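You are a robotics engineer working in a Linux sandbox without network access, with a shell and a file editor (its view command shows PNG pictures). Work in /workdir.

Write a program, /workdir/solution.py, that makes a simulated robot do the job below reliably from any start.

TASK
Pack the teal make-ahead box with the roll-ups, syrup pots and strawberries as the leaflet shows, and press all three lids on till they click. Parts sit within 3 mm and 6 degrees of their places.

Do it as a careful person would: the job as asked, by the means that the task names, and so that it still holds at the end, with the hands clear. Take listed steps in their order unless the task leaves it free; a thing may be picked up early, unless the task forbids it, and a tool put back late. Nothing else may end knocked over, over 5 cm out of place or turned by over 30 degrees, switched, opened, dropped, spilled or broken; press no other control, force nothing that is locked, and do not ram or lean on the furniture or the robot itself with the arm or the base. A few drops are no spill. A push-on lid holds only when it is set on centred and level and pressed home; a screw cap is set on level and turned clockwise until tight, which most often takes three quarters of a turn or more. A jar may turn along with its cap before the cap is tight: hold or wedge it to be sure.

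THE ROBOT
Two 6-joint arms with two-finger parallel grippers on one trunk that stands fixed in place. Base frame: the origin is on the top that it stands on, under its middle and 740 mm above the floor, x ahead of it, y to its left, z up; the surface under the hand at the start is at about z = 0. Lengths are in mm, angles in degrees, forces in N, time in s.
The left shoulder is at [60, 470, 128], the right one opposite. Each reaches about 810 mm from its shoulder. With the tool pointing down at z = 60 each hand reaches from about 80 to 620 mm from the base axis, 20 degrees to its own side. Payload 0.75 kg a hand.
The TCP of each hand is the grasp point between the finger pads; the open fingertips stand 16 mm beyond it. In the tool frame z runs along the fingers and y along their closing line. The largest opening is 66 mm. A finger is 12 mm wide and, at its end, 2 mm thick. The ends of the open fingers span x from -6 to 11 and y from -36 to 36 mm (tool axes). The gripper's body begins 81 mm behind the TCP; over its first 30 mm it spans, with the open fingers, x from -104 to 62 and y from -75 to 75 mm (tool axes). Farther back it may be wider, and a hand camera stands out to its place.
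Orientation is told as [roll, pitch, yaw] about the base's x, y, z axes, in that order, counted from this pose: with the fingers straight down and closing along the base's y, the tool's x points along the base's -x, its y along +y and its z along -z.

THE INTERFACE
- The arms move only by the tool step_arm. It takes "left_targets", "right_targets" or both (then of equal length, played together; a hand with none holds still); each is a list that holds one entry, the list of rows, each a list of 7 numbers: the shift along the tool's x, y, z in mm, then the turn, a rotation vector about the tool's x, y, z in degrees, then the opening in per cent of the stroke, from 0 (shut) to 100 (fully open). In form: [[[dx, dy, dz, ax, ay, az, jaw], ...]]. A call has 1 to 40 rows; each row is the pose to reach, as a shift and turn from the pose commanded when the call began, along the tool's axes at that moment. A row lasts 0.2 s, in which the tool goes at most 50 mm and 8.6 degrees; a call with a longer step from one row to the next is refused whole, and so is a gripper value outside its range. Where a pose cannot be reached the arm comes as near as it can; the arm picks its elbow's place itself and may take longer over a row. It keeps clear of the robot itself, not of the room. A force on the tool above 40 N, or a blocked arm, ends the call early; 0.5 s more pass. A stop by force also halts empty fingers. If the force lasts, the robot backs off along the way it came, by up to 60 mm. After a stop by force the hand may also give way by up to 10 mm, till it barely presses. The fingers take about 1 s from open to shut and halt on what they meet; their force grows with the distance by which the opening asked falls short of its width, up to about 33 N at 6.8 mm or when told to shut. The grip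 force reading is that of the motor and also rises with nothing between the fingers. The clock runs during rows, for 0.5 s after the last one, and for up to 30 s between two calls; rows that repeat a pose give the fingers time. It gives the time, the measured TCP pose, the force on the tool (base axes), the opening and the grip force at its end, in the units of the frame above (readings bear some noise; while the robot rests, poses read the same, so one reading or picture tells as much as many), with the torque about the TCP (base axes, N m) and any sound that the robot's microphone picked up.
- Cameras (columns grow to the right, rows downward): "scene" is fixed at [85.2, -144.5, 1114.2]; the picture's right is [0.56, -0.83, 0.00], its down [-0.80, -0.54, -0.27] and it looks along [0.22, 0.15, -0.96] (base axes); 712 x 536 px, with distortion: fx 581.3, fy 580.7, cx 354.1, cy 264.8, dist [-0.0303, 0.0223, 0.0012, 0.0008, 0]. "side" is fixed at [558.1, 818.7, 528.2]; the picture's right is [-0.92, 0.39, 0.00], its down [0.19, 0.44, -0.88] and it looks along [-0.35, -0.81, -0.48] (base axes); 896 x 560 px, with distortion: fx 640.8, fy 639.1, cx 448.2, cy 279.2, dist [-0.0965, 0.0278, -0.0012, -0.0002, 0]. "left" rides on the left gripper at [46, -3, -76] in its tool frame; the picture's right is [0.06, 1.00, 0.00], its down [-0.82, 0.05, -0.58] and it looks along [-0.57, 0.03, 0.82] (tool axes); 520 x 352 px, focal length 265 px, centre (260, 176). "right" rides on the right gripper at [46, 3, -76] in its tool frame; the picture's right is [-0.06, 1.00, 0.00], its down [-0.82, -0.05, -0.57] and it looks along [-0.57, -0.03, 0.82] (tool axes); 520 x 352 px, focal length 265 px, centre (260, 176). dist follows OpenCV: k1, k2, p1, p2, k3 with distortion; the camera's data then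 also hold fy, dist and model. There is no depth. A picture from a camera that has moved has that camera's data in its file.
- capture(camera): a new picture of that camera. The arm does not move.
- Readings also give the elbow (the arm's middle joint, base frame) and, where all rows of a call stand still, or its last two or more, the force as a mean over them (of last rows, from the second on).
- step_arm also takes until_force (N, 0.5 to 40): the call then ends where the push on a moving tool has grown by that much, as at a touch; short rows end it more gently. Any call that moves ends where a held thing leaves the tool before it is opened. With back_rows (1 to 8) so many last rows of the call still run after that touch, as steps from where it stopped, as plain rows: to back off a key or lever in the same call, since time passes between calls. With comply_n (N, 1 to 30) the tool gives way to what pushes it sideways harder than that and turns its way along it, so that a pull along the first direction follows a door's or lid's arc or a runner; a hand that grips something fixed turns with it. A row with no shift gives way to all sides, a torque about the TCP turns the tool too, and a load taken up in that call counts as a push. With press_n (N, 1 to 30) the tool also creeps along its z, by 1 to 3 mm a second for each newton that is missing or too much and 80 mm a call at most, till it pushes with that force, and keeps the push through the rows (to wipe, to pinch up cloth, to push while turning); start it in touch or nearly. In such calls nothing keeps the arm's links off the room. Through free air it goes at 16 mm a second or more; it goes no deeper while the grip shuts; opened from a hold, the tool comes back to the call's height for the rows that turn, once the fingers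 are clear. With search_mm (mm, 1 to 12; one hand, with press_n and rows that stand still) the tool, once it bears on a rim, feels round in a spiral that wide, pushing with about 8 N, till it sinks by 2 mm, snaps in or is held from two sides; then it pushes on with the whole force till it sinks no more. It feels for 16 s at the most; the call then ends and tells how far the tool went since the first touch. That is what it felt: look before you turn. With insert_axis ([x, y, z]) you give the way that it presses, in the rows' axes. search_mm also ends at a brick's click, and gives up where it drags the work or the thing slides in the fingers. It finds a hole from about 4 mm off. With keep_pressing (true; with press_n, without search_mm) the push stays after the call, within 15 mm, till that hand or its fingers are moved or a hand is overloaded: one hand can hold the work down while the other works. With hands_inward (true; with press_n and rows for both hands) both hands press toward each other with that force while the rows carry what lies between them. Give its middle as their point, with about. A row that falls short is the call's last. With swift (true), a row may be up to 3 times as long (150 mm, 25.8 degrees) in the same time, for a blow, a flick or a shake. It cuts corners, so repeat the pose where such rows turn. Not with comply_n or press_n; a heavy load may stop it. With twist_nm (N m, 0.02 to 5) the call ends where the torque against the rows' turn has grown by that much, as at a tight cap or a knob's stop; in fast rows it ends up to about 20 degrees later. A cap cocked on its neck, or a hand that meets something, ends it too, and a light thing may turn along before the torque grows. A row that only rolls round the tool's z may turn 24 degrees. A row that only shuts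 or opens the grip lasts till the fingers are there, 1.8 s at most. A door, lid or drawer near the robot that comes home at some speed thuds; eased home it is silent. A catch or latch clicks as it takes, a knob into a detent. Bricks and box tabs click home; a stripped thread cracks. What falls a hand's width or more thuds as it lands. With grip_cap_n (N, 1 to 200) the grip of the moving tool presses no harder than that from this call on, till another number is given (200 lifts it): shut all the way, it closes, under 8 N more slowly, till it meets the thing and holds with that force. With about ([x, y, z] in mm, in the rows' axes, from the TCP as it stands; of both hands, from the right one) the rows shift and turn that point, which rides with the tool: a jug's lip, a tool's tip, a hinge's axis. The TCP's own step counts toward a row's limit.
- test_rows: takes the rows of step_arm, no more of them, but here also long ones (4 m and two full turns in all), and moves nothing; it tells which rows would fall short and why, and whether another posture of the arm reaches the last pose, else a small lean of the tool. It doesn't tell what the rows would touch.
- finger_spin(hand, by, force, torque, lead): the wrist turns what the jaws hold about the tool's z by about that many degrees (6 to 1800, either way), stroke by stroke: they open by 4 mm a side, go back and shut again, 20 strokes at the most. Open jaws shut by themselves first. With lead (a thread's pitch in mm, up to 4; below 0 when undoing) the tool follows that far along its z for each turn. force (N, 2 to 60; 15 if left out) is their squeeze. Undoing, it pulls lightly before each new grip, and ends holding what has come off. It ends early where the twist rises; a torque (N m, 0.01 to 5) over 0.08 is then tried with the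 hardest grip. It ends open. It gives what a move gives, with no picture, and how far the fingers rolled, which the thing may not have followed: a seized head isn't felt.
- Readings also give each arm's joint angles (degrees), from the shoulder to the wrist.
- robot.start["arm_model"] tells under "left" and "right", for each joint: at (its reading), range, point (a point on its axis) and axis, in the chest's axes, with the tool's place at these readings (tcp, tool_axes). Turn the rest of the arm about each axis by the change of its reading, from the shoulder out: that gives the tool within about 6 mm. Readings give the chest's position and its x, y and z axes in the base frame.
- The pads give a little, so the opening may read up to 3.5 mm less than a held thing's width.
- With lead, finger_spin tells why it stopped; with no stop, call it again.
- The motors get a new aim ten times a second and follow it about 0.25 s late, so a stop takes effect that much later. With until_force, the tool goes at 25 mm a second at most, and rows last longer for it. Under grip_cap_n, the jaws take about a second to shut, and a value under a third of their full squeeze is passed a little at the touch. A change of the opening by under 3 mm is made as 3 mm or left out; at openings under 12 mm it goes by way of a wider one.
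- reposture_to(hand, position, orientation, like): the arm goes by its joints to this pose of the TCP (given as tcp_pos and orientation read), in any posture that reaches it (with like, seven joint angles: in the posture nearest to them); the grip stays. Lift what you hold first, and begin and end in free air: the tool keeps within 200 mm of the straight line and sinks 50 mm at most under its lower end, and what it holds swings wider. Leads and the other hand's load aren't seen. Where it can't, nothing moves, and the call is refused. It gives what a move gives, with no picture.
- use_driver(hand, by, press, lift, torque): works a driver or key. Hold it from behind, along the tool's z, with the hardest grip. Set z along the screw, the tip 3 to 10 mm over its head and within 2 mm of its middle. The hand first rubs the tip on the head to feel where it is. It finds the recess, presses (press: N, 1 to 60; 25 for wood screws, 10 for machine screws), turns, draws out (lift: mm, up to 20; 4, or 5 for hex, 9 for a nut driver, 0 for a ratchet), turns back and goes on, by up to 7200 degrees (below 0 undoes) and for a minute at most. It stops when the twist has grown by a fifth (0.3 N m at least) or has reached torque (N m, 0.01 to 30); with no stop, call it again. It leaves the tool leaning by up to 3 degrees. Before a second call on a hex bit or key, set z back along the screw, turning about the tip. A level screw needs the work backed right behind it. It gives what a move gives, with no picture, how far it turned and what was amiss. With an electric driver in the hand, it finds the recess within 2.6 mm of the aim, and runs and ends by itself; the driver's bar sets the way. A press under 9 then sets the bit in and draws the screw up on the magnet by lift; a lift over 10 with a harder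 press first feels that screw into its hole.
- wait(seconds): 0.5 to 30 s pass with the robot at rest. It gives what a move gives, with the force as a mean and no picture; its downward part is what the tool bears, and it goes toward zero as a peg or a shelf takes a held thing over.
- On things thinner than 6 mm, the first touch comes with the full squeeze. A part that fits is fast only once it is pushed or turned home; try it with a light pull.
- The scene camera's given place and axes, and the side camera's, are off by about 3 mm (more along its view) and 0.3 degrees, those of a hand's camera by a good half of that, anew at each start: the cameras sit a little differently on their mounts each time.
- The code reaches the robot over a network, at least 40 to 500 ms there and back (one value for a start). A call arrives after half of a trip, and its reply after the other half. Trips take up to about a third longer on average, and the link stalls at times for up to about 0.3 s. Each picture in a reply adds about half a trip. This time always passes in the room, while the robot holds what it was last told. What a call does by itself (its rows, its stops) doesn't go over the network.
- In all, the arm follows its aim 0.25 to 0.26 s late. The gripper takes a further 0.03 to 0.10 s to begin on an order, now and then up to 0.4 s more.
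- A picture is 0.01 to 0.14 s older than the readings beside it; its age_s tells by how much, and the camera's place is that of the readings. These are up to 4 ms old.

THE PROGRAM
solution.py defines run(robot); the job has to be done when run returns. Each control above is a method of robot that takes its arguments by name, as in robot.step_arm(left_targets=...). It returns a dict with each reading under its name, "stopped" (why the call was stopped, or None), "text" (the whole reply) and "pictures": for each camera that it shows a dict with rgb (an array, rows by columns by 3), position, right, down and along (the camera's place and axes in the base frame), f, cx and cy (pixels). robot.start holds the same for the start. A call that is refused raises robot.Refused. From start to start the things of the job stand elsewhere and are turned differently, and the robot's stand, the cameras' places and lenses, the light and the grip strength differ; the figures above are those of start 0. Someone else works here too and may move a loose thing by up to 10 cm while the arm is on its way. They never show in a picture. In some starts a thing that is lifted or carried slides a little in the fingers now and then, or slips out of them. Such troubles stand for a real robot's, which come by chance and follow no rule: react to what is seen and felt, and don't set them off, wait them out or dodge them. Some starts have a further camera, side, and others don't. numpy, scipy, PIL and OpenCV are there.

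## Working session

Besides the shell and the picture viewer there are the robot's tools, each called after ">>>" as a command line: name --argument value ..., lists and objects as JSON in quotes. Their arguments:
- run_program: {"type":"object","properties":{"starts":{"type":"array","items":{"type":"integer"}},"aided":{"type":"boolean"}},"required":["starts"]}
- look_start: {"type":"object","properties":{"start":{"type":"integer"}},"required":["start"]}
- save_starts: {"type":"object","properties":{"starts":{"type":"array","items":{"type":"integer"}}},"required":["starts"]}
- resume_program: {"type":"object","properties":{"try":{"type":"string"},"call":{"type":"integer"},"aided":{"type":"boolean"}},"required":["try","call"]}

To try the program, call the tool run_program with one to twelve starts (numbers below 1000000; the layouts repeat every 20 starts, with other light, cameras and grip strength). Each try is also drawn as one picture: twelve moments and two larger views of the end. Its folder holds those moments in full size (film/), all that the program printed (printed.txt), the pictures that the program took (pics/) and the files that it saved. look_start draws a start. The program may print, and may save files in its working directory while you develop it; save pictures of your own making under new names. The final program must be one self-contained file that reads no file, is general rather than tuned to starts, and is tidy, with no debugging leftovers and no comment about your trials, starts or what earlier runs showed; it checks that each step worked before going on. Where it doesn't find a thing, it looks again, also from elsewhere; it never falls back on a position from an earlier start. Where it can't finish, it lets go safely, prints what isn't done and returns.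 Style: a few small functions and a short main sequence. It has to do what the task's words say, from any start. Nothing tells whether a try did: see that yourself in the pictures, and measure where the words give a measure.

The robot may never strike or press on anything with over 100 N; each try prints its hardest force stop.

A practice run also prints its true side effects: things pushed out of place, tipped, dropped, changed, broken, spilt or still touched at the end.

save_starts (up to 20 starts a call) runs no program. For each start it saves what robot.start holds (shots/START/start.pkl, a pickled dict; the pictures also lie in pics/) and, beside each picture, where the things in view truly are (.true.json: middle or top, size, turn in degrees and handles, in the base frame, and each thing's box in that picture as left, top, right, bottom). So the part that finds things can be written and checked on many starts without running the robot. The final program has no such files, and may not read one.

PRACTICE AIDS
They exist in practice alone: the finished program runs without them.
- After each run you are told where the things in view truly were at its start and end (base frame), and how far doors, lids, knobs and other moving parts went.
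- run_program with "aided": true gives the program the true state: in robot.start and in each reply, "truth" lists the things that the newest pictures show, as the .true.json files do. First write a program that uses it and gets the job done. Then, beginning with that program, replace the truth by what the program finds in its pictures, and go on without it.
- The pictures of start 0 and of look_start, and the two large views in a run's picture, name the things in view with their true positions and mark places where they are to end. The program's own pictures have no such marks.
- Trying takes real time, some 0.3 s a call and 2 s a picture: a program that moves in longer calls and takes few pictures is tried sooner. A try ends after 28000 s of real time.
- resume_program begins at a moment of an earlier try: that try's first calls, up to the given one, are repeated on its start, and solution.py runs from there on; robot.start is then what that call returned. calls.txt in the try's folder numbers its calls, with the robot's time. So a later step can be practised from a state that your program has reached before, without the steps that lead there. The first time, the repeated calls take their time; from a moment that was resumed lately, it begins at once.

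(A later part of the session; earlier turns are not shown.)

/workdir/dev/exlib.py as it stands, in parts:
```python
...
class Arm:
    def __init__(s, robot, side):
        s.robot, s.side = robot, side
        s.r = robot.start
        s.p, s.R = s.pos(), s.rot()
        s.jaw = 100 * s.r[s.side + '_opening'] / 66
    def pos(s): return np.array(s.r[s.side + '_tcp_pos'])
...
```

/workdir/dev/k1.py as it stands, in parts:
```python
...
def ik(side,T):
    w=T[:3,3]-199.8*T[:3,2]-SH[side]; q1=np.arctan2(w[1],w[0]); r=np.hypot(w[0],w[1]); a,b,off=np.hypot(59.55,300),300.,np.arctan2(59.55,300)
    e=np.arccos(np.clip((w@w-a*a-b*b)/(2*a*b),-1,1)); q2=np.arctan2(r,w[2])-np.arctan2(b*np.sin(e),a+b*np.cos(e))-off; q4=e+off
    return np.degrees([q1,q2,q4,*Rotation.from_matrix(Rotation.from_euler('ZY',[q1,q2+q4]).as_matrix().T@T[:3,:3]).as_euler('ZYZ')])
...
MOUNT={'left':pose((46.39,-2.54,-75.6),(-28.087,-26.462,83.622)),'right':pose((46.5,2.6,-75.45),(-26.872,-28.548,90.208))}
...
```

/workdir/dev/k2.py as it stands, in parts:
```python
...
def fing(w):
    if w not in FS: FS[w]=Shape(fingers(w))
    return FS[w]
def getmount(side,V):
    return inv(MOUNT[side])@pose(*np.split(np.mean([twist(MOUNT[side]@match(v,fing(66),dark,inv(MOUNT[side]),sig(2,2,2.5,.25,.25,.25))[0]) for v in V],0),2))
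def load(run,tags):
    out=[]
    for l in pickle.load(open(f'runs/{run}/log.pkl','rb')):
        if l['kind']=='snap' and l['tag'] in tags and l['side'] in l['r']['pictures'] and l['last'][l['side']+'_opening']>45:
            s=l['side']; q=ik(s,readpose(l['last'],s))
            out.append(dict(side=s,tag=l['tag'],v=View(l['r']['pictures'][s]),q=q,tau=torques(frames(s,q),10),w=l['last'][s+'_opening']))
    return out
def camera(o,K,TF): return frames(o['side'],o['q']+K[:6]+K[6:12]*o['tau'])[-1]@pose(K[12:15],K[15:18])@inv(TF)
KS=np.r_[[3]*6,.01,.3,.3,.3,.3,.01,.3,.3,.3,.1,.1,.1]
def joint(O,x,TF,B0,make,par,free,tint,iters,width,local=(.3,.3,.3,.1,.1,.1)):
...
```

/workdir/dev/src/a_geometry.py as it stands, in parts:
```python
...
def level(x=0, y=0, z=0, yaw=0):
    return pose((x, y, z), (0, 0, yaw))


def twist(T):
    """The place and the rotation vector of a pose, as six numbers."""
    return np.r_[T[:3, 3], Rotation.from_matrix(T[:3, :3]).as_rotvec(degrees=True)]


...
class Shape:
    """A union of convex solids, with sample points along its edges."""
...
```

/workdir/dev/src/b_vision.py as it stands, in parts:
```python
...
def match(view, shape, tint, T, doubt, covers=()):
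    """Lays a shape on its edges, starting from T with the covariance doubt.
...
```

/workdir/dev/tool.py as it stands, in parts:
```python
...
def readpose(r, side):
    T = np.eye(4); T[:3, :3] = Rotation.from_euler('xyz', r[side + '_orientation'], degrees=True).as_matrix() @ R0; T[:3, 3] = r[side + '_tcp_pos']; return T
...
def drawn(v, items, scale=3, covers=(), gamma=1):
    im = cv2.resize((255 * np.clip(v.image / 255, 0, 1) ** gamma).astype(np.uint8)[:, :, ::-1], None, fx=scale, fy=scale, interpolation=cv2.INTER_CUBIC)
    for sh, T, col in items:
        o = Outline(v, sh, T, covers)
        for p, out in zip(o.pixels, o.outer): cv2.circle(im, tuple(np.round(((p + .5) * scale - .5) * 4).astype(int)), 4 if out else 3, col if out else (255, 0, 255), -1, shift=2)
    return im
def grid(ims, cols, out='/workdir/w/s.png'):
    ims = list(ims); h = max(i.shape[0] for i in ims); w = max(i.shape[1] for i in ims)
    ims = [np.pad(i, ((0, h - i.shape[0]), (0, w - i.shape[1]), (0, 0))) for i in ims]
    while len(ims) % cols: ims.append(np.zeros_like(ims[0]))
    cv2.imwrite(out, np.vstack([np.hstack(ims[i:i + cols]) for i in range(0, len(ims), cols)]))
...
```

>>> run_program --starts '[13]' --aided true

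```text
start 13: the program crashed; ended at 0 s after 1 calls; force stops 0; side effects: none; picture: runs/007_start13/film.png
truly, at the start (base frame, mm): make-ahead box middle [271.0, -3.0, 28.0], turned 164.0 degrees; long divider middle [283.0, -260.0, 27.0], turned -90.0 degrees; short divider middle [243.0, -225.0, 27.0], turned -90.0 degrees; roll-up rack middle [410.0, 380.0, 24.0], turned -90.0 degrees; french toast roll-up middle [484.0, 225.0, 22.0], turned -90.0 degrees; french toast roll-up middle [428.0, 225.0, 22.0], turned -90.0 degrees; french toast roll-up middle [372.0, 225.0, 22.0], turned -90.0 degrees; french toast roll-up middle [316.0, 225.0, 22.0], turned -90.0 degrees; syrup pot middle [260.0, 410.0, 21.0], turned -90.0 degrees; garnish strawberry middle [253.0, 260.0, 21.0], turned -90.0 degrees; syrup pot middle [260.0, 335.0, 21.0], turned -90.0 degrees; garnish strawberry middle [253.0, 185.0, 21.0], turned -90.0 degrees; syrup pot lid middle [99.0, -278.0, 5.0], turned -92.0 degrees; syrup pot lid middle [267.0, -443.0, 9.0], turned -103.0 degrees; make-ahead box lid middle [415.0, -315.0, 18.0], turned -90.0 degrees; roll-up tray middle [365.0, 295.0, 9.0], turned -90.0 degrees
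truly, at the end (base frame, mm): make-ahead box middle [271.0, -3.0, 28.0], turned 164.0 degrees; long divider middle [283.0, -260.0, 27.0], turned -90.0 degrees; short divider middle [243.0, -225.0, 27.0], turned -90.0 degrees; roll-up rack middle [410.0, 380.0, 24.0], turned -90.0 degrees; french toast roll-up middle [484.0, 225.0, 22.0], turned -90.0 degrees; french toast roll-up middle [428.0, 225.0, 22.0], turned -90.0 degrees; french toast roll-up middle [372.0, 225.0, 22.0], turned -90.0 degrees; french toast roll-up middle [316.0, 225.0, 22.0], turned -90.0 degrees; syrup pot middle [260.0, 410.0, 21.0], turned -90.0 degrees; garnish strawberry middle [253.0, 260.0, 21.0], turned -90.0 degrees; syrup pot middle [260.0, 335.0, 21.0], turned -90.0 degrees; garnish strawberry middle [253.0, 185.0, 21.0], turned -90.0 degrees; syrup pot lid middle [99.0, -278.0, 5.0], turned -92.0 degrees; syrup pot lid middle [267.0, -443.0, 9.0], turned -103.0 degrees; make-ahead box lid middle [415.0, -315.0, 18.0], turned -90.0 degrees; roll-up tray middle [365.0, 295.0, 9.0], turned -90.0 degrees
Traceback (most recent call last):
  File "solution.py", line 63, in run
    L.go([350, 400, 220], [0, 0, 0]); R.go([330, -300, 220], [0, 0, 0])
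    ~~~~^^^^^^^^^^^^^^^^^^^^^^^^^^^^
  File "solution.py", line 38, in go
    s.r = s.robot.step_arm(**{s.side + '_targets': [[[float(v) for v in r] for r in rows]]}, **kw)
          ~~~~~~~~~~~~~~~~^^^^^^^^^^^^^^^^^^^^^^^^^^^^^^^^^^^^^^^^^^^^^^^^^^^^^^^^^^^^^^^^^^^^^^^^
Refused: 100.15151515151514 is not a number from 0 to 100
```

```bash
cd /workdir; sed -i "s|s.jaw = 100 \* s.r\[s.side + '_opening'\] / 66|s.jaw = min(100, 100 * s.r[s.side + '_opening'] / 66)|" dev/exlib.py; cat dev/exlib.py dev/ex4.py > solution.py; grep -n "s.jaw = min" solution.py
```

```text
24:        s.jaw = min(100, 100 * s.r[s.side + '_opening'] / 66)
```

>>> run_program --starts '[13]' --aided true

```text
start 13: the program ran to its end; ended at 328 s after 235 calls; force stops 0; side effects: none; picture: runs/008_start13/film.png
truly, at the start (base frame, mm): make-ahead box middle [271.0, -3.0, 28.0], turned 164.0 degrees; long divider middle [283.0, -260.0, 27.0], turned -90.0 degrees; short divider middle [243.0, -225.0, 27.0], turned -90.0 degrees; roll-up rack middle [410.0, 380.0, 24.0], turned -90.0 degrees; french toast roll-up middle [484.0, 225.0, 22.0], turned -90.0 degrees; french toast roll-up middle [428.0, 225.0, 22.0], turned -90.0 degrees; french toast roll-up middle [372.0, 225.0, 22.0], turned -90.0 degrees; french toast roll-up middle [316.0, 225.0, 22.0], turned -90.0 degrees; syrup pot middle [260.0, 410.0, 21.0], turned -90.0 degrees; garnish strawberry middle [253.0, 260.0, 21.0], turned -90.0 degrees; syrup pot middle [260.0, 335.0, 21.0], turned -90.0 degrees; garnish strawberry middle [253.0, 185.0, 21.0], turned -90.0 degrees; syrup pot lid middle [99.0, -278.0, 5.0], turned -92.0 degrees; syrup pot lid middle [267.0, -443.0, 9.0], turned -103.0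 degrees; make-ahead box lid middle [415.0, -315.0, 18.0], turned -90.0 degrees; roll-up tray middle [365.0, 295.0, 9.0], turned -90.0 degrees
truly, at the end (base frame, mm): make-ahead box middle [271.0, -3.0, 28.0], turned 164.0 degrees; long divider middle [283.0, -260.0, 27.0], turned -90.0 degrees; short divider middle [243.0, -225.0, 27.0], turned -90.0 degrees; roll-up rack middle [410.0, 380.0, 24.0], turned -90.0 degrees; french toast roll-up middle [484.0, 225.0, 22.0], turned -90.0 degrees; french toast roll-up middle [428.0, 225.0, 22.0], turned -90.0 degrees; french toast roll-up middle [372.0, 225.0, 22.0], turned -90.0 degrees; french toast roll-up middle [316.0, 225.0, 22.0], turned -90.0 degrees; syrup pot middle [260.0, 410.0, 21.0], turned -90.0 degrees; garnish strawberry middle [253.0, 260.0, 21.0], turned -90.0 degrees; syrup pot middle [260.0, 335.0, 21.0], turned -90.0 degrees; garnish strawberry middle [253.0, 185.0, 21.0], turned -90.0 degrees; syrup pot lid middle [99.0, -278.0, 5.0], turned -92.0 degrees; syrup pot lid middle [267.0, -443.0, 9.0], turned -103.0 degrees; make-ahead box lid middle [415.0, -315.0, 18.0], turned -90.0 degrees; roll-up tray middle [365.0, 295.0, 9.0], turned -90.0 degrees

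pre right t 309.1 cmd [274.3 -29.3 114.1] err [3.8 3.5 3.4] [ 0.8 -0.5  0.1] F [0.0, 0.0, 0.6] open 66.1 0.1 []
pre right t 309.9 cmd [272.9 -29.6 112.7] err [3.2 2.5 2.2] [ 0.3 -0.5  0.2] F [-0.6, -1.6, 0.3] open 66.1 0.0 []
pre right t 310.7 cmd [271.4 -29.8 111.4] err [3.8 2.3 2.3] [ 0.4 -0.6  0.2] F [0.3, 0.8, 1.3] open 66.1 0.0 []
tiny right t 311.5 cmd [270. -30. 110.] err [4.1 2.9 3.4] [ 0.6 -0.6 -0.3] F [-0.6, -0.2, -0.1] open 66.1 0.0 []
up right t 312.5 cmd [288.6 -24.9 142.5] err [  0.9   1.9 -14.7] [-1.6  0.8 -0.1] F [1.5, 2.5, -0.3] open 66.1 0.0 []
pre right t 313.9 cmd [275.7 -29.1 115.5] err [3.9 3.4 3.8] [ 0.8 -0.6  0.2] F [0.6, 0.7, -0.2] open 66.1 0.0 []
pre right t 314.7 cmd [274.3 -29.3 114.1] err [3.4 2.4 1.7] [ 0.4 -0.5 -0.2] F [-1.3, -1.3, -0.3] open 66.1 0.1 []
pre right t 315.5 cmd [272.9 -29.6 112.7] err [4.4 2.8 2.5] [ 0.6 -0.6 -0.3] F [-0.5, -1.7, 0.2] open 66.1 0.2 []
pre right t 316.3 cmd [271.4 -29.8 111.4] err [3.6 2.6 1. ] [ 0.2 -0.4 -0.2] F [-1.0, -2.4, -0.4] open 66.1 0.2 []
tiny right t 317.1 cmd [270. -30. 110.] err [4.1 2.9 2. ] [ 0.4 -0.6 -0.3] F [0.7, 1.0, 1.0] open 66.1 0.0 []
up right t 317.9 cmd [288.6 -24.9 142.5] err [  0.1   1.9 -15.1] [-1.4  1.  -0.1] F [0.8, 3.1, -0.3] open 66.1 0.1 []
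pre right t 319.3 cmd [275.7 -29.1 115.5] err [4.8 4.  4.1] [ 1.  -0.6 -0. ] F [-0.4, -0.6, 0.9] open 66.1 0.2 []
pre right t 320.1 cmd [274.3 -29.3 114.1] err [4.  3.5 2.9] [ 0.7 -0.5  0.1] F [0.0, 0.5, 0.5] open 66.1 0.0 []
pre right t 320.9 cmd [272.9 -29.6 112.7] err [4.3 3.1 2.6] [ 0.7 -0.6  0.1] F [0.2, -0.5, 0.7] open 66.1 0.1 []
pre right t 321.8 cmd [271.4 -29.8 111.4] err [3.  2.2 0.9] [ 0.1 -0.3  0.2] F [-1.0, -1.4, -1.0] open 66.1 0.0 []
tiny right t 322.6 cmd [270. -30. 110.] err [3.6 2.1 1.3] [ 0.3 -0.5  0.1] F [1.0, 1.5, 1.3] open 66.1 0.0 []
up right t 323.4 cmd [288.6 -24.9 142.5] err [  0.6   1.2 -15. ] [-1.7  0.9 -0.2] F [0.2, 0.7, -0.7] open 66.1 0.2 []
pre right t 324.8 cmd [275.7 -29.1 115.5] err [4.1 4.4 4. ] [ 0.8 -0.8  0.1] F [-0.3, 0.8, 0.7] open 66.1 0.0 []
pre right t 325.6 cmd [274.3 -29.3 114.1] err [3.5 2.7 1.2] [ 0.1 -0.3 -0. ] F [-0.8, -3.1, 0.1] open 66.1 0.0 []
pre right t 326.4 cmd [272.9 -29.6 112.7] err [4.6 2.8 1.8] [ 0.3 -0.6 -0. ] F [1.2, 0.4, 1.0] open 66.1 0.1 []
pre right t 327.2 cmd [271.4 -29.8 111.4] err [4.8 3.6 2.5] [ 0.6 -0.6  0.1] F [-0.2, -1.5, 0.0] open 66.1 0.1 []
tiny right t 328.0 cmd [270. -30. 110.] err [4.4 2.2 1.2] [ 0.4 -0.6  0.1] F [0.9, 0.4, 1.0] open 66.1 0.0 []
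```

```bash
cd /workdir; cat > dev/t11.py <<'E'
import sys; sys.argv[1:]=[]; exec(open('dev/k1.py').read())
L=pickle.load(open('runs/008_start13/log.pkl','rb'))
for tag in ('one','slow','hold','force','tiny'):
    E=[];Q=[]
    for l in L:
        if l['kind']=='go' and l['tag']==tag:
            T=readpose(l['r'],'right'); C=np.eye(4); C[:3,:3]=l['R']; C[:3,3]=l['p']
            E.append(T[:3,3]-l['p']); Q.append(ik('right',T)-ik('right',C))
    print(tag,np.mean(E,0),np.std(E,0),'|',np.mean(Q,0),np.std(Q,0))
    print(np.array(E).T)
E
python dev/t11.py; python dev/sheet.py runs/008_start13 berry 4 1 2>&1 | tail -2; cat dev/sheet.py
```

```text
one [1.81 1.14 7.04] [0.41 0.52 0.77] | [-0.02 -0.74 -0.13 -0.27 -0.3  -0.14] [0.06 0.12 0.2  0.1  0.19 0.15]
[[1.9 1.7 0.9 1.9 2.4 2.4 1.9 1.9 1.6 1.5]
 [0.5 0.8 0.3 1.2 1.5 0.9 1.  2.  1.8 1.4]
 [6.7 7.  7.7 8.  6.7 8.4 7.  6.4 6.9 5.6]]
slow [2.3  0.98 5.09] [0.25 0.3  0.61] | [-0.09 -0.46 -0.22 -0.25 -0.22 -0.09] [0.05 0.13 0.12 0.1  0.12 0.17]
[[1.8 2.2 2.5 2.4 2.5 2.6 2.2 2.2 2.6 2. ]
 [0.7 0.3 1.  1.1 0.9 1.5 1.2 1.  1.1 1. ]
 [5.7 4.5 5.7 5.4 5.  6.2 4.3 4.8 4.3 5. ]]
hold [2.61 1.44 4.4 ] [0.37 0.39 0.51] | [-0.12 -0.24 -0.46 -0.21 -0.09 -0.13] [0.06 0.11 0.14 0.08 0.11 0.16]
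[[2.3 3.1 3.2 2.7 2.6 1.9 2.5 2.3 2.6 2.9]
 [0.8 1.2 1.6 1.3 0.9 1.8 1.3 2.1 1.7 1.7]
 [4.1 4.5 4.7 5.3 4.3 4.8 3.4 3.9 4.8 4.2]]
force [2.86 1.71 4.5 ] [0.42 0.5  0.98] | [-0.13 -0.22 -0.51 -0.2  -0.13 -0.05] [0.08 0.11 0.14 0.1  0.11 0.22]
[[3.1 2.9 3.  2.7 2.6 2.  3.1 3.3 2.4 3.5]
 [1.6 1.2 1.7 2.1 1.4 1.4 3.  1.6 1.8 1.3]
 [5.3 4.9 5.6 5.2 4.4 2.  5.1 4.1 4.5 3.9]]
tiny [3.61 2.26 2.5 ] [0.47 0.37 0.75] | [-0.15  0.18 -0.78 -0.3  -0.05 -0.03] [0.04 0.14 0.16 0.07 0.12 0.19]
[[3.1 3.  3.  3.4 3.6 3.8 4.1 4.1 3.6 4.4]
 [2.2 1.7 2.2 2.1 2.4 1.9 2.9 2.9 2.1 2.2]
 [3.1 2.8 3.3 3.1 2.4 2.4 3.4 2.  1.3 1.2]]
import sys, pickle, cv2, numpy as np
def sheet(ims, out, cols=2, scale=1.5):
    ims=[cv2.resize(i,None,fx=scale,fy=scale,interpolation=cv2.INTER_CUBIC) for i in ims]
    while len(ims)%cols: ims.append(np.zeros_like(ims[0]))
    cv2.imwrite(out,np.vstack([np.hstack(ims[i:i+cols]) for i in range(0,len(ims),cols)]))
if __name__=='__main__':
    L=pickle.load(open(sys.argv[1]+'/log.pkl','rb'))
    ims=[list(l['r']['pictures'].values())[0]['rgb'][::-1,::-1,::-1].copy() for l in L if l['kind']=='snap' and l['tag'] in sys.argv[2].split(',')]
    sheet(ims,'w/s.png',int(sys.argv[3]) if len(sys.argv)>3 else 2,float(sys.argv[4]) if len(sys.argv)>4 else 1.5)
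```

View /workdir/w/s.png

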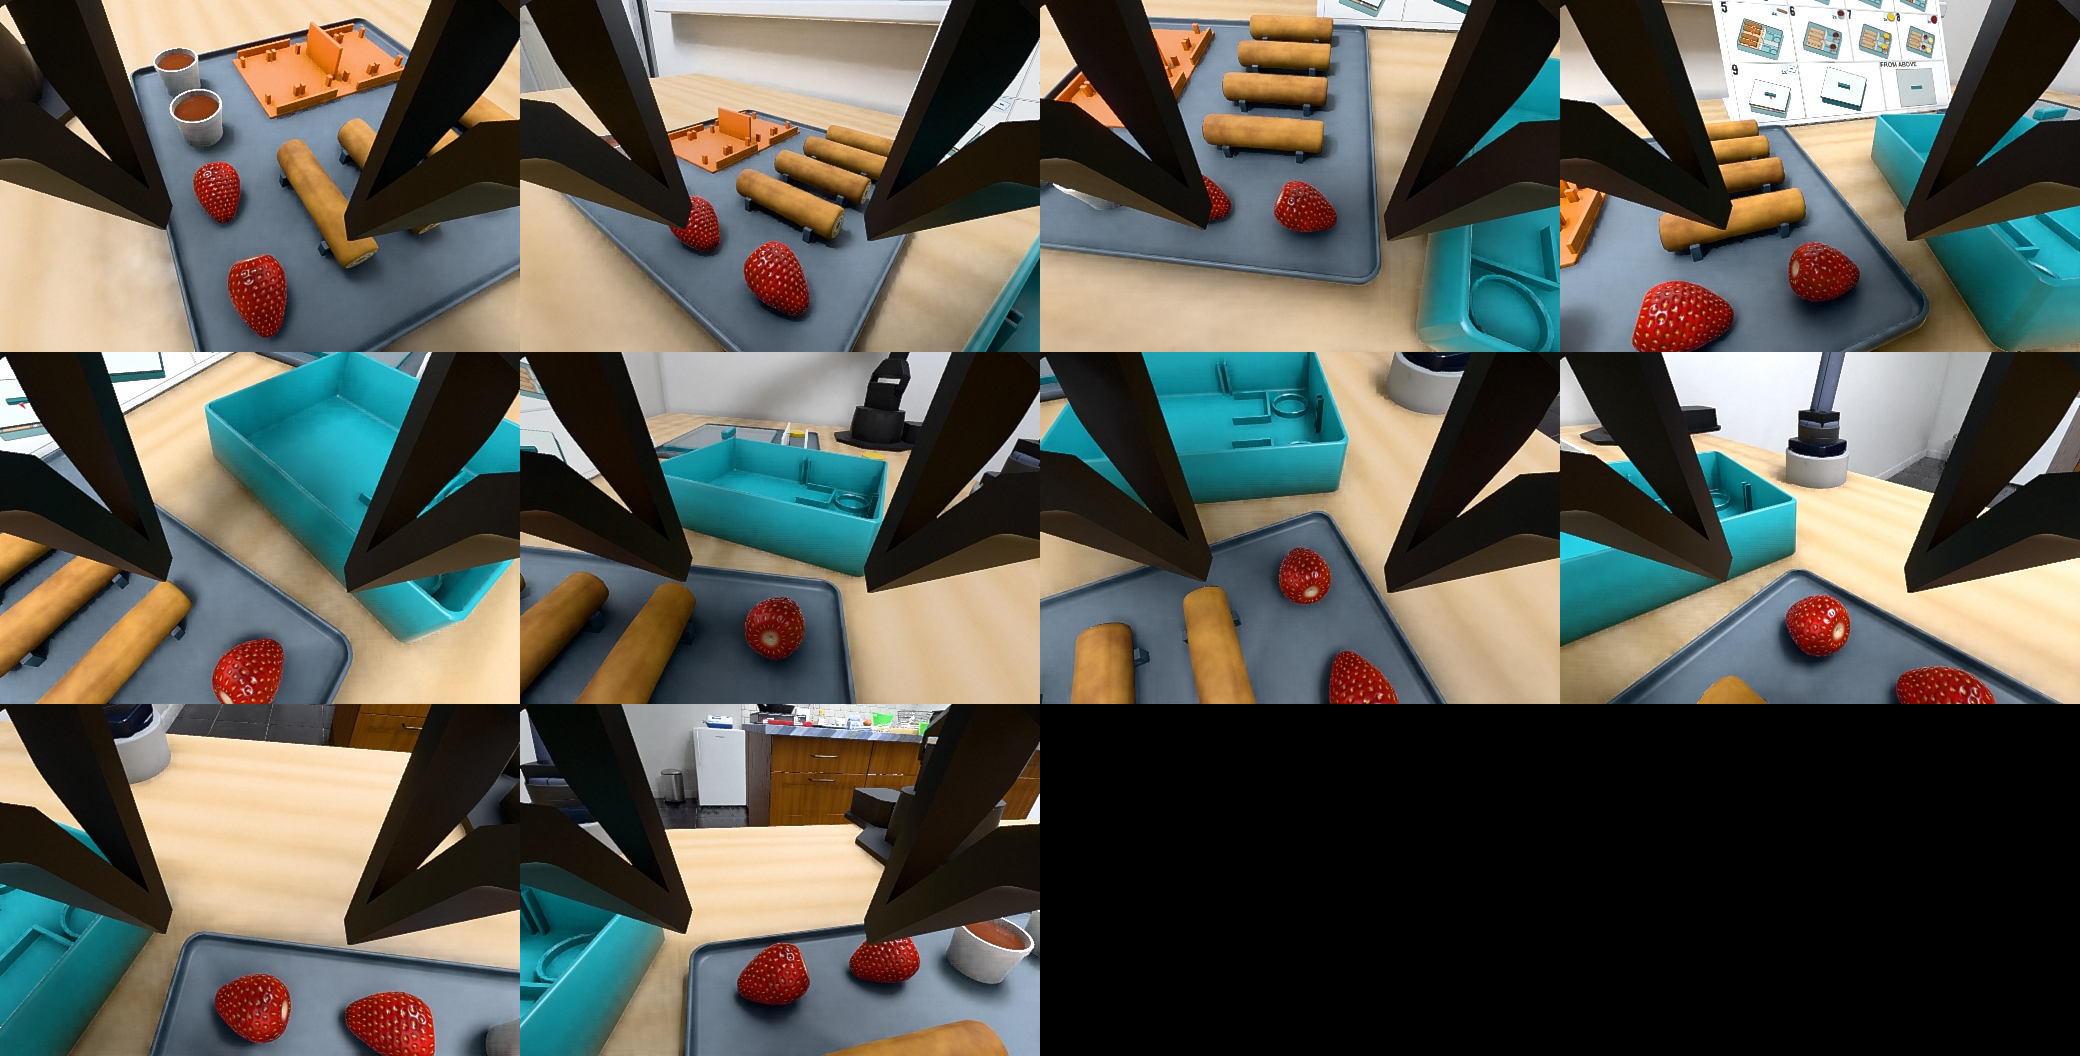

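```bash
cd /workdir; cat > dev/k3.py <<'E'
ARG=__import__('sys').argv[1:]; __import__('sys').argv[1:]=[]; exec(open('dev/k2.py').read())
O=load('008_start13',('box','berry','pot','rack','lid'))
TF={s:getmount(s,[o['v'] for o in O if o['side']==s and o['tag']=='box']) for s in MOUNT}
x12,par,_=pickle.load(open('w/kin12.pkl','rb'))
for k in 'fz rz rh'.split(): par[k]+=1.8
par.update(h=56,c=1,fl=par['fl']+.5)
print(par)
sh=Shape(box(**par)); B0=level(271,-3,0,164); x=np.zeros(39)
# sequential start
for s,sl in (('left',slice(3,21)),('right',slice(21,39))):
    K=np.zeros(18); K[7:10]=[-.05,-.1,-.2]; P=np.diag(KS**2)
    for o in [o for o in O if o['side']==s and o['tag']=='box']:
        f=lambda K: inv(camera(o,K,TF[s]))@B0
        T=f(K); J=np.array([twist(inv(T)@f(K+.01*e))/.01 for e in np.eye(18)]).T
        S=J@P@J.T+sig(.3,.3,.3,.1,.1,.1)
        m=match(o['v'],sh,teal,T,S,[(fing(66),TF[s],1.)])
        if m is None: continue
        T2,H,pull,share=m
        K=K+P@J.T@pull; P=P-P@J.T@(H@inv(np.eye(6)+S@H))@J@P
        print(s,twist(inv(T)@T2),round(share,2),K[:6])
    x[sl]=K
x,par=joint(O,x,TF,B0,box,par,[],teal,4,2.5)
free='a b t rc c cb dr fz x0 x1 y0 y1 ft sx g rt rz ry rx cx cy r0 r1 rh'.split()
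x,par=joint(O,x,TF,B0,box,par,free,teal,4,1.3)
x,par=joint(O,x,TF,B0,box,par,free,teal,6,.8)
pickle.dump((x,par,TF),open('w/kin13.pkl','wb')); sh=Shape(box(**par))
grid([drawn(O[k]['v'],[(sh,O[k]['T'],(0,0,255))],1.9,O[k]['cov']) for k in (0,3,9,12)],2)
E
time python dev/k3.py
```

```text
{'a': np.float64(114.322175027971), 'b': np.float64(93.00403106060551), 'h': 56, 't': 3, 'rc': np.float64(6.655415512747011), 'c': 1, 'cb': np.float64(2.0864733072824904), 'dr': np.float64(-0.5416152424588411), 'fl': 4.0, 'fz': np.float64(13.515201309400231), 'x0': np.float64(17.010226764486333), 'x1': np.float64(57.974898718451485), 'y0': np.float64(20.534952835375773), 'y1': np.float64(73.520778626448), 'ft': np.float64(1.4341195853991322), 'sx': np.float64(8.867625087873222), 'g': np.float64(2.6134128323645696), 'rt': np.float64(2.8426092598781283), 'rz': np.float64(42.845720330535386), 'ry': np.float64(83.22710489847422), 'rx': np.float64(105.86360623713182), 'cx': np.float64(83.35315149714431), 'cy': np.float64(47.02294565464923), 'r0': np.float64(19.45533861446524), 'r1': np.float64(21.62582813509343), 'rh': np.float64(11.2392160541169)}
left [-3.79  5.94  4.2   0.37  1.63 -2.93] 0.94 [ 0.71  0.35 -0.24 -1.    1.07 -2.27]
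left [ 0.4  -0.07 -0.93  0.11  0.06 -0.07] 0.86 [ 0.7  -0.65 -0.63 -0.96  1.5  -2.32]
left [-0.51  0.49  1.33  0.24  0.07  0.02] 0.98 [ 0.6   1.2  -1.99 -0.84  1.64 -2.44]
left [-1.23 -0.19 -0.98  0.15 -0.39  0.06] 0.91 [ 0.34  1.29 -1.02 -0.56  1.71 -2.73]
left [-1.34  1.4  -3.51 -0.82 -0.44  0.24] 0.69 [ 0.41 -0.3   0.37 -0.61  0.81 -2.54]
left [ 0.28  0.64  0.28 -0.03  0.03  0.  ] 0.72 [ 0.44 -0.29  0.09 -0.6   0.78 -2.52]
left [-0.43 -1.22 -0.36 -0.17 -0.06  0.09] 0.97 [ 0.39 -0.32  0.58 -0.57  0.72 -2.56]
right [24.99 -8.12  6.47 -0.89 -4.06  1.2 ] 0.75 [ 0.44 -0.36  1.89 -4.16 -1.24  1.42]
right [-0.66  1.39  0.29 -0.72 -0.36  0.33] 0.82 [ 0.97  0.62  0.63 -4.74 -0.04  2.2 ]
right [ 0.8  -0.59 -0.19 -0.13 -0.17  0.19] 0.9 [ 1.04  0.31  0.18 -4.88  0.17  2.34]
right [-1.57 -0.82  1.25 -0.53  0.07 -0.23] 0.89 [ 1.27  0.75  0.83 -5.19  0.52  2.53]
right [ 0.25 -0.2   0.42 -0.15  0.05  0.08] 0.73 [ 1.23  0.84  1.05 -5.14  0.58  2.51]
right [ 0.35  0.71 -0.57 -0.2  -0.2   0.07] 0.63 [ 1.26  1.06  1.09 -5.21  0.78  2.54]
right [-2.06 -0.58  0.78 -0.27  0.11 -0.09] 0.96 [ 1.36  1.16  0.31 -5.26  0.85  2.63]
right [-1.22 -0.85 -0.19 -0.08  0.03  0.  ] 0.99 [ 1.38  1.19  0.47 -5.27  0.96  2.65]
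 | rms,share [0.79 0.85]
 box [-0.1   0.23  0.42] 
 L [ 0.21 -0.16  0.34 -0.36  0.76 -3.11  0.    0.   -0.15 -0.03  0.04 -0.    0.01 -0.14 -0.02  0.07  0.02 -0.  ] 
 R [ 1.4   1.67 -1.16 -5.29  1.39  2.32 -0.   -0.12 -0.01 -0.17  0.19  0.    0.02  0.05 -0.04 -0.04 -0.03  0.  ] 
 local rms [0.03 0.06 0.05 0.02 0.02 0.01]
a=115.21(0.23), b=93.16(0.20), t=4.11(0.36), rc=7.41(0.71), c=2.23(0.45), cb=2.50(0.46), dr=0.70(0.32), fz=12.03(0.35), x0=16.36(0.64), x1=57.29(0.22), y0=20.56(0.19), y1=73.66(0.30), ft=1.19(0.12), sx=8.38(0.27), g=2.72(0.27), rt=2.26(0.39), rz=41.54(0.65), ry=83.35(0.34), rx=105.88(0.42), cx=83.14(0.24), cy=46.95(0.21), r0=20.32(0.20), r1=21.32(0.20), rh=9.73(0.36) | rms,share [0.4  0.83]
 box [-0.08  0.48  0.37] 
 L [ 0.14  0.18 -0.25 -0.32  0.96 -3.05  0.   -0.01 -0.09 -0.06  0.03 -0.    0.05 -0.07  0.14  0.1  -0.   -0.  ] 
 R [ 1.32  1.86 -1.61 -5.22  1.65  2.24  0.   -0.11  0.04 -0.16  0.21  0.    0.09  0.09 -0.1  -0.05 -0.08  0.  ] 
 local rms [0.04 0.07 0.08 0.03 0.04 0.02]
a=115.34(0.18), b=93.27(0.16), t=4.92(0.26), rc=7.81(0.50), c=2.60(0.38), cb=1.65(0.41), dr=1.20(0.23), fz=11.92(0.29), x0=16.38(0.40), x1=57.31(0.15), y0=20.59(0.12), y1=73.64(0.20), ft=1.37(0.07), sx=8.35(0.18), g=2.53(0.18), rt=3.01(0.25), rz=41.17(0.49), ry=83.20(0.23), rx=105.70(0.30), cx=83.17(0.17), cy=46.98(0.14), r0=19.77(0.14), r1=21.81(0.13), rh=9.44(0.30) | rms,share [0.36 0.8 ]
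 box [-0.13  0.7   0.37] 
 L [ 0.14  0.36 -0.42 -0.34  1.01 -3.    0.   -0.02 -0.08 -0.06  0.02 -0.    0.25 -0.03  0.14  0.12 -0.04 -0.  ] 
 R [ 1.32  1.92 -1.66 -5.25  1.67  2.24 -0.   -0.12  0.05 -0.26  0.21  0.    0.24  0.15 -0.08 -0.04 -0.12  0.  ] 
 local rms [0.07 0.1  0.12 0.03 0.05 0.02]
real	0m14.396s
user	0m25.021s
sys	0m0.169s
```

```bash
cd /workdir; cat > dev/t12.py <<'E'
import pickle,cv2,numpy as np,json,glob
L=[l for l in pickle.load(open('runs/008_start13/log.pkl','rb')) if l['kind']=='snap']
B=[l for l in L if l['tag']=='berry']
a=B[4]['r']['pictures']['left']['rgb'][::-1,::-1,::-1]; b=B[5]['r']['pictures']['left']['rgb'][::-1,::-1,::-1]; c=B[3]['r']['pictures']['left']['rgb'][::-1,::-1,::-1]
f=lambda i,x,y:cv2.resize(i[y:y+100,x:x+140],None,fx=7,fy=7,interpolation=cv2.INTER_CUBIC)
cv2.imwrite('w/s.png',np.vstack([np.hstack([f(a,190,10),f(a,370,200)]),np.hstack([f(b,250,95),f(c,300,100)])]))
t=json.load(open(glob.glob('shots/13/pics/*scene.true.json')[0])); print(t if not isinstance(t,list) else t[:3])
E
python dev/t12.py | cut -c1-3000
```

```text
{'time_s': 0.0, 'things': [{'name': 'make-ahead box', 'centre': [271.0, -3.0, 28.0], 'size': [230.0, 186.0, 56.0], 'yaw': 164.0, 'tilt': 0, 'foot_top_z': [0.0, 56.0], 'box': [294, 213, 424, 366]}, {'name': 'long divider', 'centre': [283.0, -260.0, 27.0], 'size': [177.0, 12.0, 46.0], 'yaw': -90.0, 'tilt': 0, 'foot_top_z': [4.0, 50.0], 'box': [456, 294, 549, 308]}, {'name': 'short divider', 'centre': [243.0, -225.0, 27.0], 'size': [100.0, 4.0, 46.0], 'yaw': -90.0, 'tilt': 0, 'foot_top_z': [4.0, 50.0], 'box': [456, 315, 503, 329]}, {'name': 'roll-up rack', 'centre': [410.0, 380.0, 24.0], 'size': [108.0, 172.0, 40.0], 'yaw': -90.0, 'tilt': 0, 'foot_top_z': [4.0, 45.0], 'box': [149, 147, 223, 236]}, {'name': 'french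 toast roll-up', 'centre': [484.0, 225.0, 22.0], 'size': [95.0, 25.0, 26.0], 'yaw': -90.0, 'tilt': 6, 'foot_top_z': [8.0, 36.0], 'box': [245, 155, 294, 175]}, {'name': 'french toast roll-up', 'centre': [428.0, 225.0, 22.0], 'size': [95.0, 25.0, 26.0], 'yaw': -90.0, 'tilt': 6, 'foot_top_z': [8.0, 36.0], 'box': [238, 181, 289, 202]}, {'name': 'french toast roll-up', 'centre': [372.0, 225.0, 22.0], 'size': [95.0, 25.0, 26.0], 'yaw': -90.0, 'tilt': 6, 'foot_top_z': [8.0, 36.0], 'box': [231, 208, 283, 229]}, {'name': 'french toast roll-up', 'centre': [316.0, 225.0, 22.0], 'size': [95.0, 25.0, 26.0], 'yaw': -90.0, 'tilt': 6, 'foot_top_z': [8.0, 36.0], 'box': [226, 236, 277, 257]}, {'name': 'syrup pot', 'centre': [260.0, 410.0, 21.0], 'size': [42.0, 42.0, 33.0], 'yaw': -90.0, 'tilt': 0, 'foot_top_z': [4.0, 37.0], 'box': [136, 245, 162, 271]}, {'name': 'garnish strawberry', 'centre': [253.0, 260.0, 21.0], 'size': [43.0, 33.0, 32.0], 'yaw': -90.0, 'tilt': 0, 'foot_top_z': [5.0, 37.0], 'box': [215, 266, 239, 284]}, {'name': 'syrup pot', 'centre': [260.0, 335.0, 21.0], 'size': [42.0, 42.0, 33.0], 'yaw': -90.0, 'tilt': 0, 'foot_top_z': [5.0, 38.0], 'box': [174, 252, 200, 276]}, {'name': 'garnish strawberry', 'centre': [253.0, 185.0, 21.0], 'size': [43.0, 33.0, 32.0], 'yaw': -90.0, 'tilt': 0, 'foot_top_z': [5.0, 37.0], 'box': [254, 272, 278, 290]}, {'name': 'syrup pot lid', 'centre': [99.0, -278.0, 5.0], 'size': [48.0, 48.0, 10.0], 'yaw': -92.0, 'tilt': 0, 'foot_top_z': [0.0, 11.0], 'box': [488, 394, 517, 422]}, {'name': 'syrup pot lid', 'centre': [267.0, -443.0, 9.0], 'size': [48.0, 48.0, 10.0], 'yaw': -103.0, 'tilt': 0, 'foot_top_z': [4.0, 15.0], 'box': [589, 317, 615, 333]}, {'name': 'make-ahead box lid', 'centre': [415.0, -315.0, 18.0], 'size': [237.0, 193.0, 27.0], 'yaw': -90.0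, 'tilt': 0, 'foot_top_z': [4.0, 31.0], 'box': [474, 187, 605, 303]}, {'name': 'roll-up tray', 'centre': [365.0, 295.0, 9.0], 'size': [320.0, 310.0, 17.0], 'yaw': -90.0, 'tilt': 0, 'foot_top_z': [-1.0, 18.0], 'box': [123, 136, 317, 309]}]}
```

View /workdir/w/s.png

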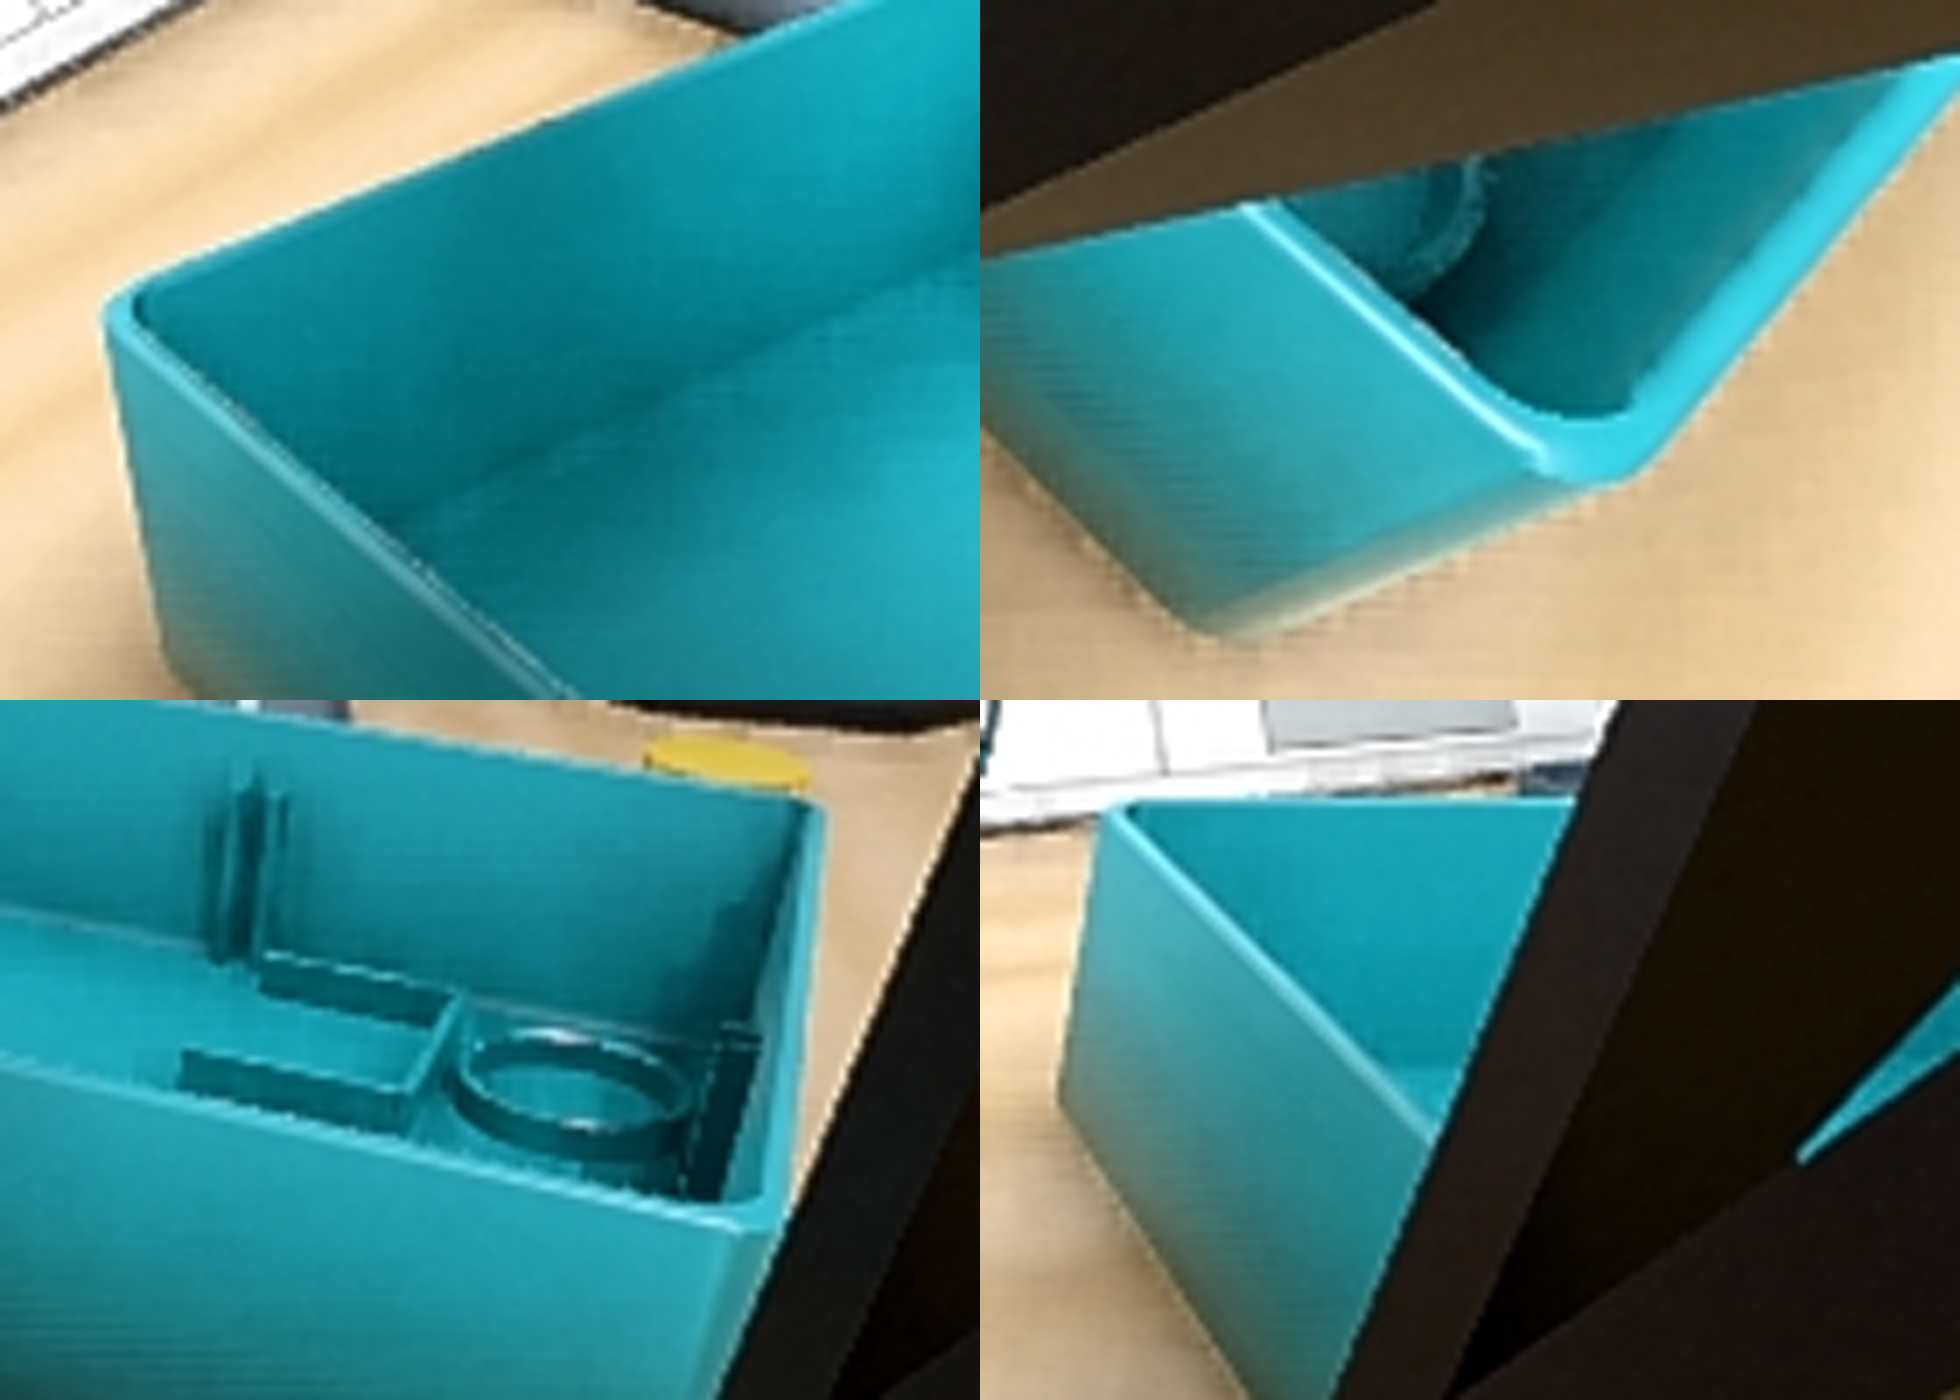

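```bash
cd /workdir; cat > dev/k4.py <<'E'
ARG=__import__('sys').argv[1:]; __import__('sys').argv[1:]=[]; exec(open('dev/k2.py').read())
KS[12:15]=2
for run,tags,kin,B0 in (('008_start13',('box','berry','pot','rack','lid'),'13',level(271,-3,0,164)),('005_start12',('box','rparts','lparts'),'12',level(266,-33,0,-7))):
    O=load(run,tags)
    x,par,TF=pickle.load(open(f'w/kin{kin}.pkl','rb'))
    par.update(h=56,c=.8,t=3,fz=13,rz=43,rh=11,fl=3,dr=0,cb=2)
    x,par=joint(O,x,TF,B0,box,par,[],teal,5,2.)
    free='a b rc cb fz x0 x1 y0 y1 ft sx g rt rz ry rx cx cy r0 r1 rh'.split()
    x,par=joint(O,x,TF,B0,box,par,free,teal,4,1.3)
    x,par=joint(O,x,TF,B0,box,par,free,teal,8,.8)
    pickle.dump((x,par,TF),open(f'w/kin{kin}b.pkl','wb')); sh=Shape(box(**par))
    if kin=='13': grid([drawn(O[k]['v'],[(sh,O[k]['T'],(0,0,255))],1.9,O[k]['cov']) for k in (1,3,10,12)],2)
E
time python dev/k4.py
```

```text
 | rms,share [0.66 0.84]
 box [-0.14  0.31  0.44] 
 L [ 0.19 -0.26  0.61 -0.35  0.75 -3.2   0.    0.   -0.21 -0.02  0.06 -0.    0.36 -0.33 -0.22  0.06  0.02 -0.  ] 
 R [ 1.4   1.95 -1.25 -5.36  1.43  2.35 -0.   -0.13 -0.   -0.19  0.23  0.    0.44  0.1  -2.17 -0.04 -0.03  0.  ] 
 local rms [0.05 0.07 0.06 0.02 0.03 0.01]
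a=114.92(0.20), b=92.84(0.17), rc=7.43(0.68), cb=3.50(0.24), fz=12.45(0.28), x0=16.24(0.61), x1=57.27(0.22), y0=20.59(0.19), y1=73.68(0.30), ft=1.16(0.12), sx=8.27(0.26), g=2.76(0.26), rt=2.18(0.37), rz=41.91(0.57), ry=83.47(0.35), rx=106.00(0.42), cx=83.08(0.25), cy=46.98(0.21), r0=20.44(0.20), r1=21.35(0.20), rh=10.18(0.30) | rms,share [0.41 0.82]
 box [-0.1   0.48  0.36] 
 L [ 0.15  0.03 -0.06 -0.34  0.99 -3.05 -0.   -0.01 -0.13  0.01  0.02 -0.    0.05 -0.09  0.67  0.1  -0.   -0.  ] 
 R [ 1.32  2.07 -1.48 -5.26  1.62  2.24  0.   -0.11 -0.01 -0.26  0.2   0.    0.16  0.14 -2.32 -0.03 -0.06  0.  ] 
 local rms [0.05 0.07 0.09 0.03 0.03 0.02]
a=114.79(0.16), b=92.73(0.13), rc=7.41(0.45), cb=3.24(0.15), fz=12.64(0.19), x0=16.28(0.39), x1=57.19(0.15), y0=20.58(0.13), y1=73.54(0.20), ft=1.36(0.07), sx=8.25(0.18), g=2.57(0.17), rt=2.90(0.24), rz=41.63(0.40), ry=83.32(0.24), rx=105.69(0.29), cx=82.99(0.18), cy=47.02(0.14), r0=19.87(0.14), r1=21.78(0.13), rh=10.09(0.21) | rms,share [0.35 0.8 ]
 box [-0.12  0.67  0.39] 
 L [ 0.18  0.17 -0.16 -0.38  1.01 -2.98 -0.   -0.01 -0.13  0.01  0.01 -0.    0.17  0.02  0.73  0.15 -0.04 -0.  ] 
 R [ 1.34  2.15 -1.73 -5.31  1.68  2.23 -0.   -0.11  0.03 -0.36  0.25  0.    0.51  0.28 -2.49  0.   -0.14  0.  ] 
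 local rms [0.08 0.1  0.13 0.04 0.05 0.03]
 | rms,share [0.55 0.85]
 box [-0.18 -0.09 -0.01] 
 L [ 0.08  0.78  0.32  0.59  0.53 -0.84 -0.   -0.05 -0.15 -0.26  0.1  -0.    0.1   0.06 -0.85 -0.03 -0.07 -0.  ] 
 R [ 1.21  1.06 -0.21 -3.33 -0.37  0.72 -0.   -0.06 -0.08 -0.27  0.04  0.   -0.07 -0.11  0.61 -0.07 -0.14  0.  ] 
 local rms [0.06 0.08 0.08 0.02 0.02 0.01]
a=114.48(0.15), b=93.03(0.12), rc=6.76(0.44), cb=3.17(0.19), fz=12.93(0.24), x0=16.70(0.21), x1=57.77(0.14), y0=20.52(0.08), y1=73.52(0.15), ft=1.39(0.04), sx=8.67(0.12), g=2.68(0.09), rt=2.67(0.13), rz=42.13(0.38), ry=83.36(0.21), rx=105.82(0.33), cx=83.23(0.20), cy=47.03(0.11), r0=19.89(0.09), r1=21.36(0.09), rh=10.36(0.29) | rms,share [0.41 0.83]
 box [-0.26 -0.18 -0.02] 
 L [ 0.05  0.79  0.    0.63  0.53 -0.85  0.   -0.04 -0.08 -0.31  0.03 -0.    0.26  0.01 -1.36 -0.04 -0.08 -0.  ] 
 R [ 1.22  1.01 -0.45 -3.35 -0.38  0.79  0.   -0.05 -0.02 -0.26 -0.03  0.    0.07 -0.1   0.16 -0.08 -0.14  0.  ] 
 local rms [0.09 0.11 0.12 0.03 0.03 0.02]
a=114.48(0.13), b=93.14(0.10), rc=6.47(0.29), cb=3.16(0.12), fz=12.98(0.16), x0=17.06(0.13), x1=58.04(0.10), y0=20.55(0.05), y1=73.58(0.11), ft=1.43(0.03), sx=8.90(0.08), g=2.62(0.06), rt=2.84(0.08), rz=42.27(0.25), ry=83.31(0.15), rx=105.98(0.23), cx=83.42(0.14), cy=47.04(0.08), r0=19.45(0.06), r1=21.66(0.06), rh=10.79(0.19) | rms,share [0.34 0.8 ]
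 box [-0.32 -0.26 -0.01] 
 L [ 0.04  0.87 -0.01  0.66  0.49 -0.86 -0.   -0.04 -0.08 -0.38 -0.06 -0.    0.32 -0.01 -1.78 -0.03 -0.1  -0.  ] 
 R [ 1.22  1.08 -0.29 -3.4  -0.36  0.83 -0.   -0.05 -0.06 -0.31 -0.07  0.    0.16 -0.08 -0.33 -0.09 -0.14  0.  ] 
 local rms [0.12 0.13 0.17 0.04 0.04 0.03]
real	0m44.724s
user	1m18.108s
sys	0m0.431s
```

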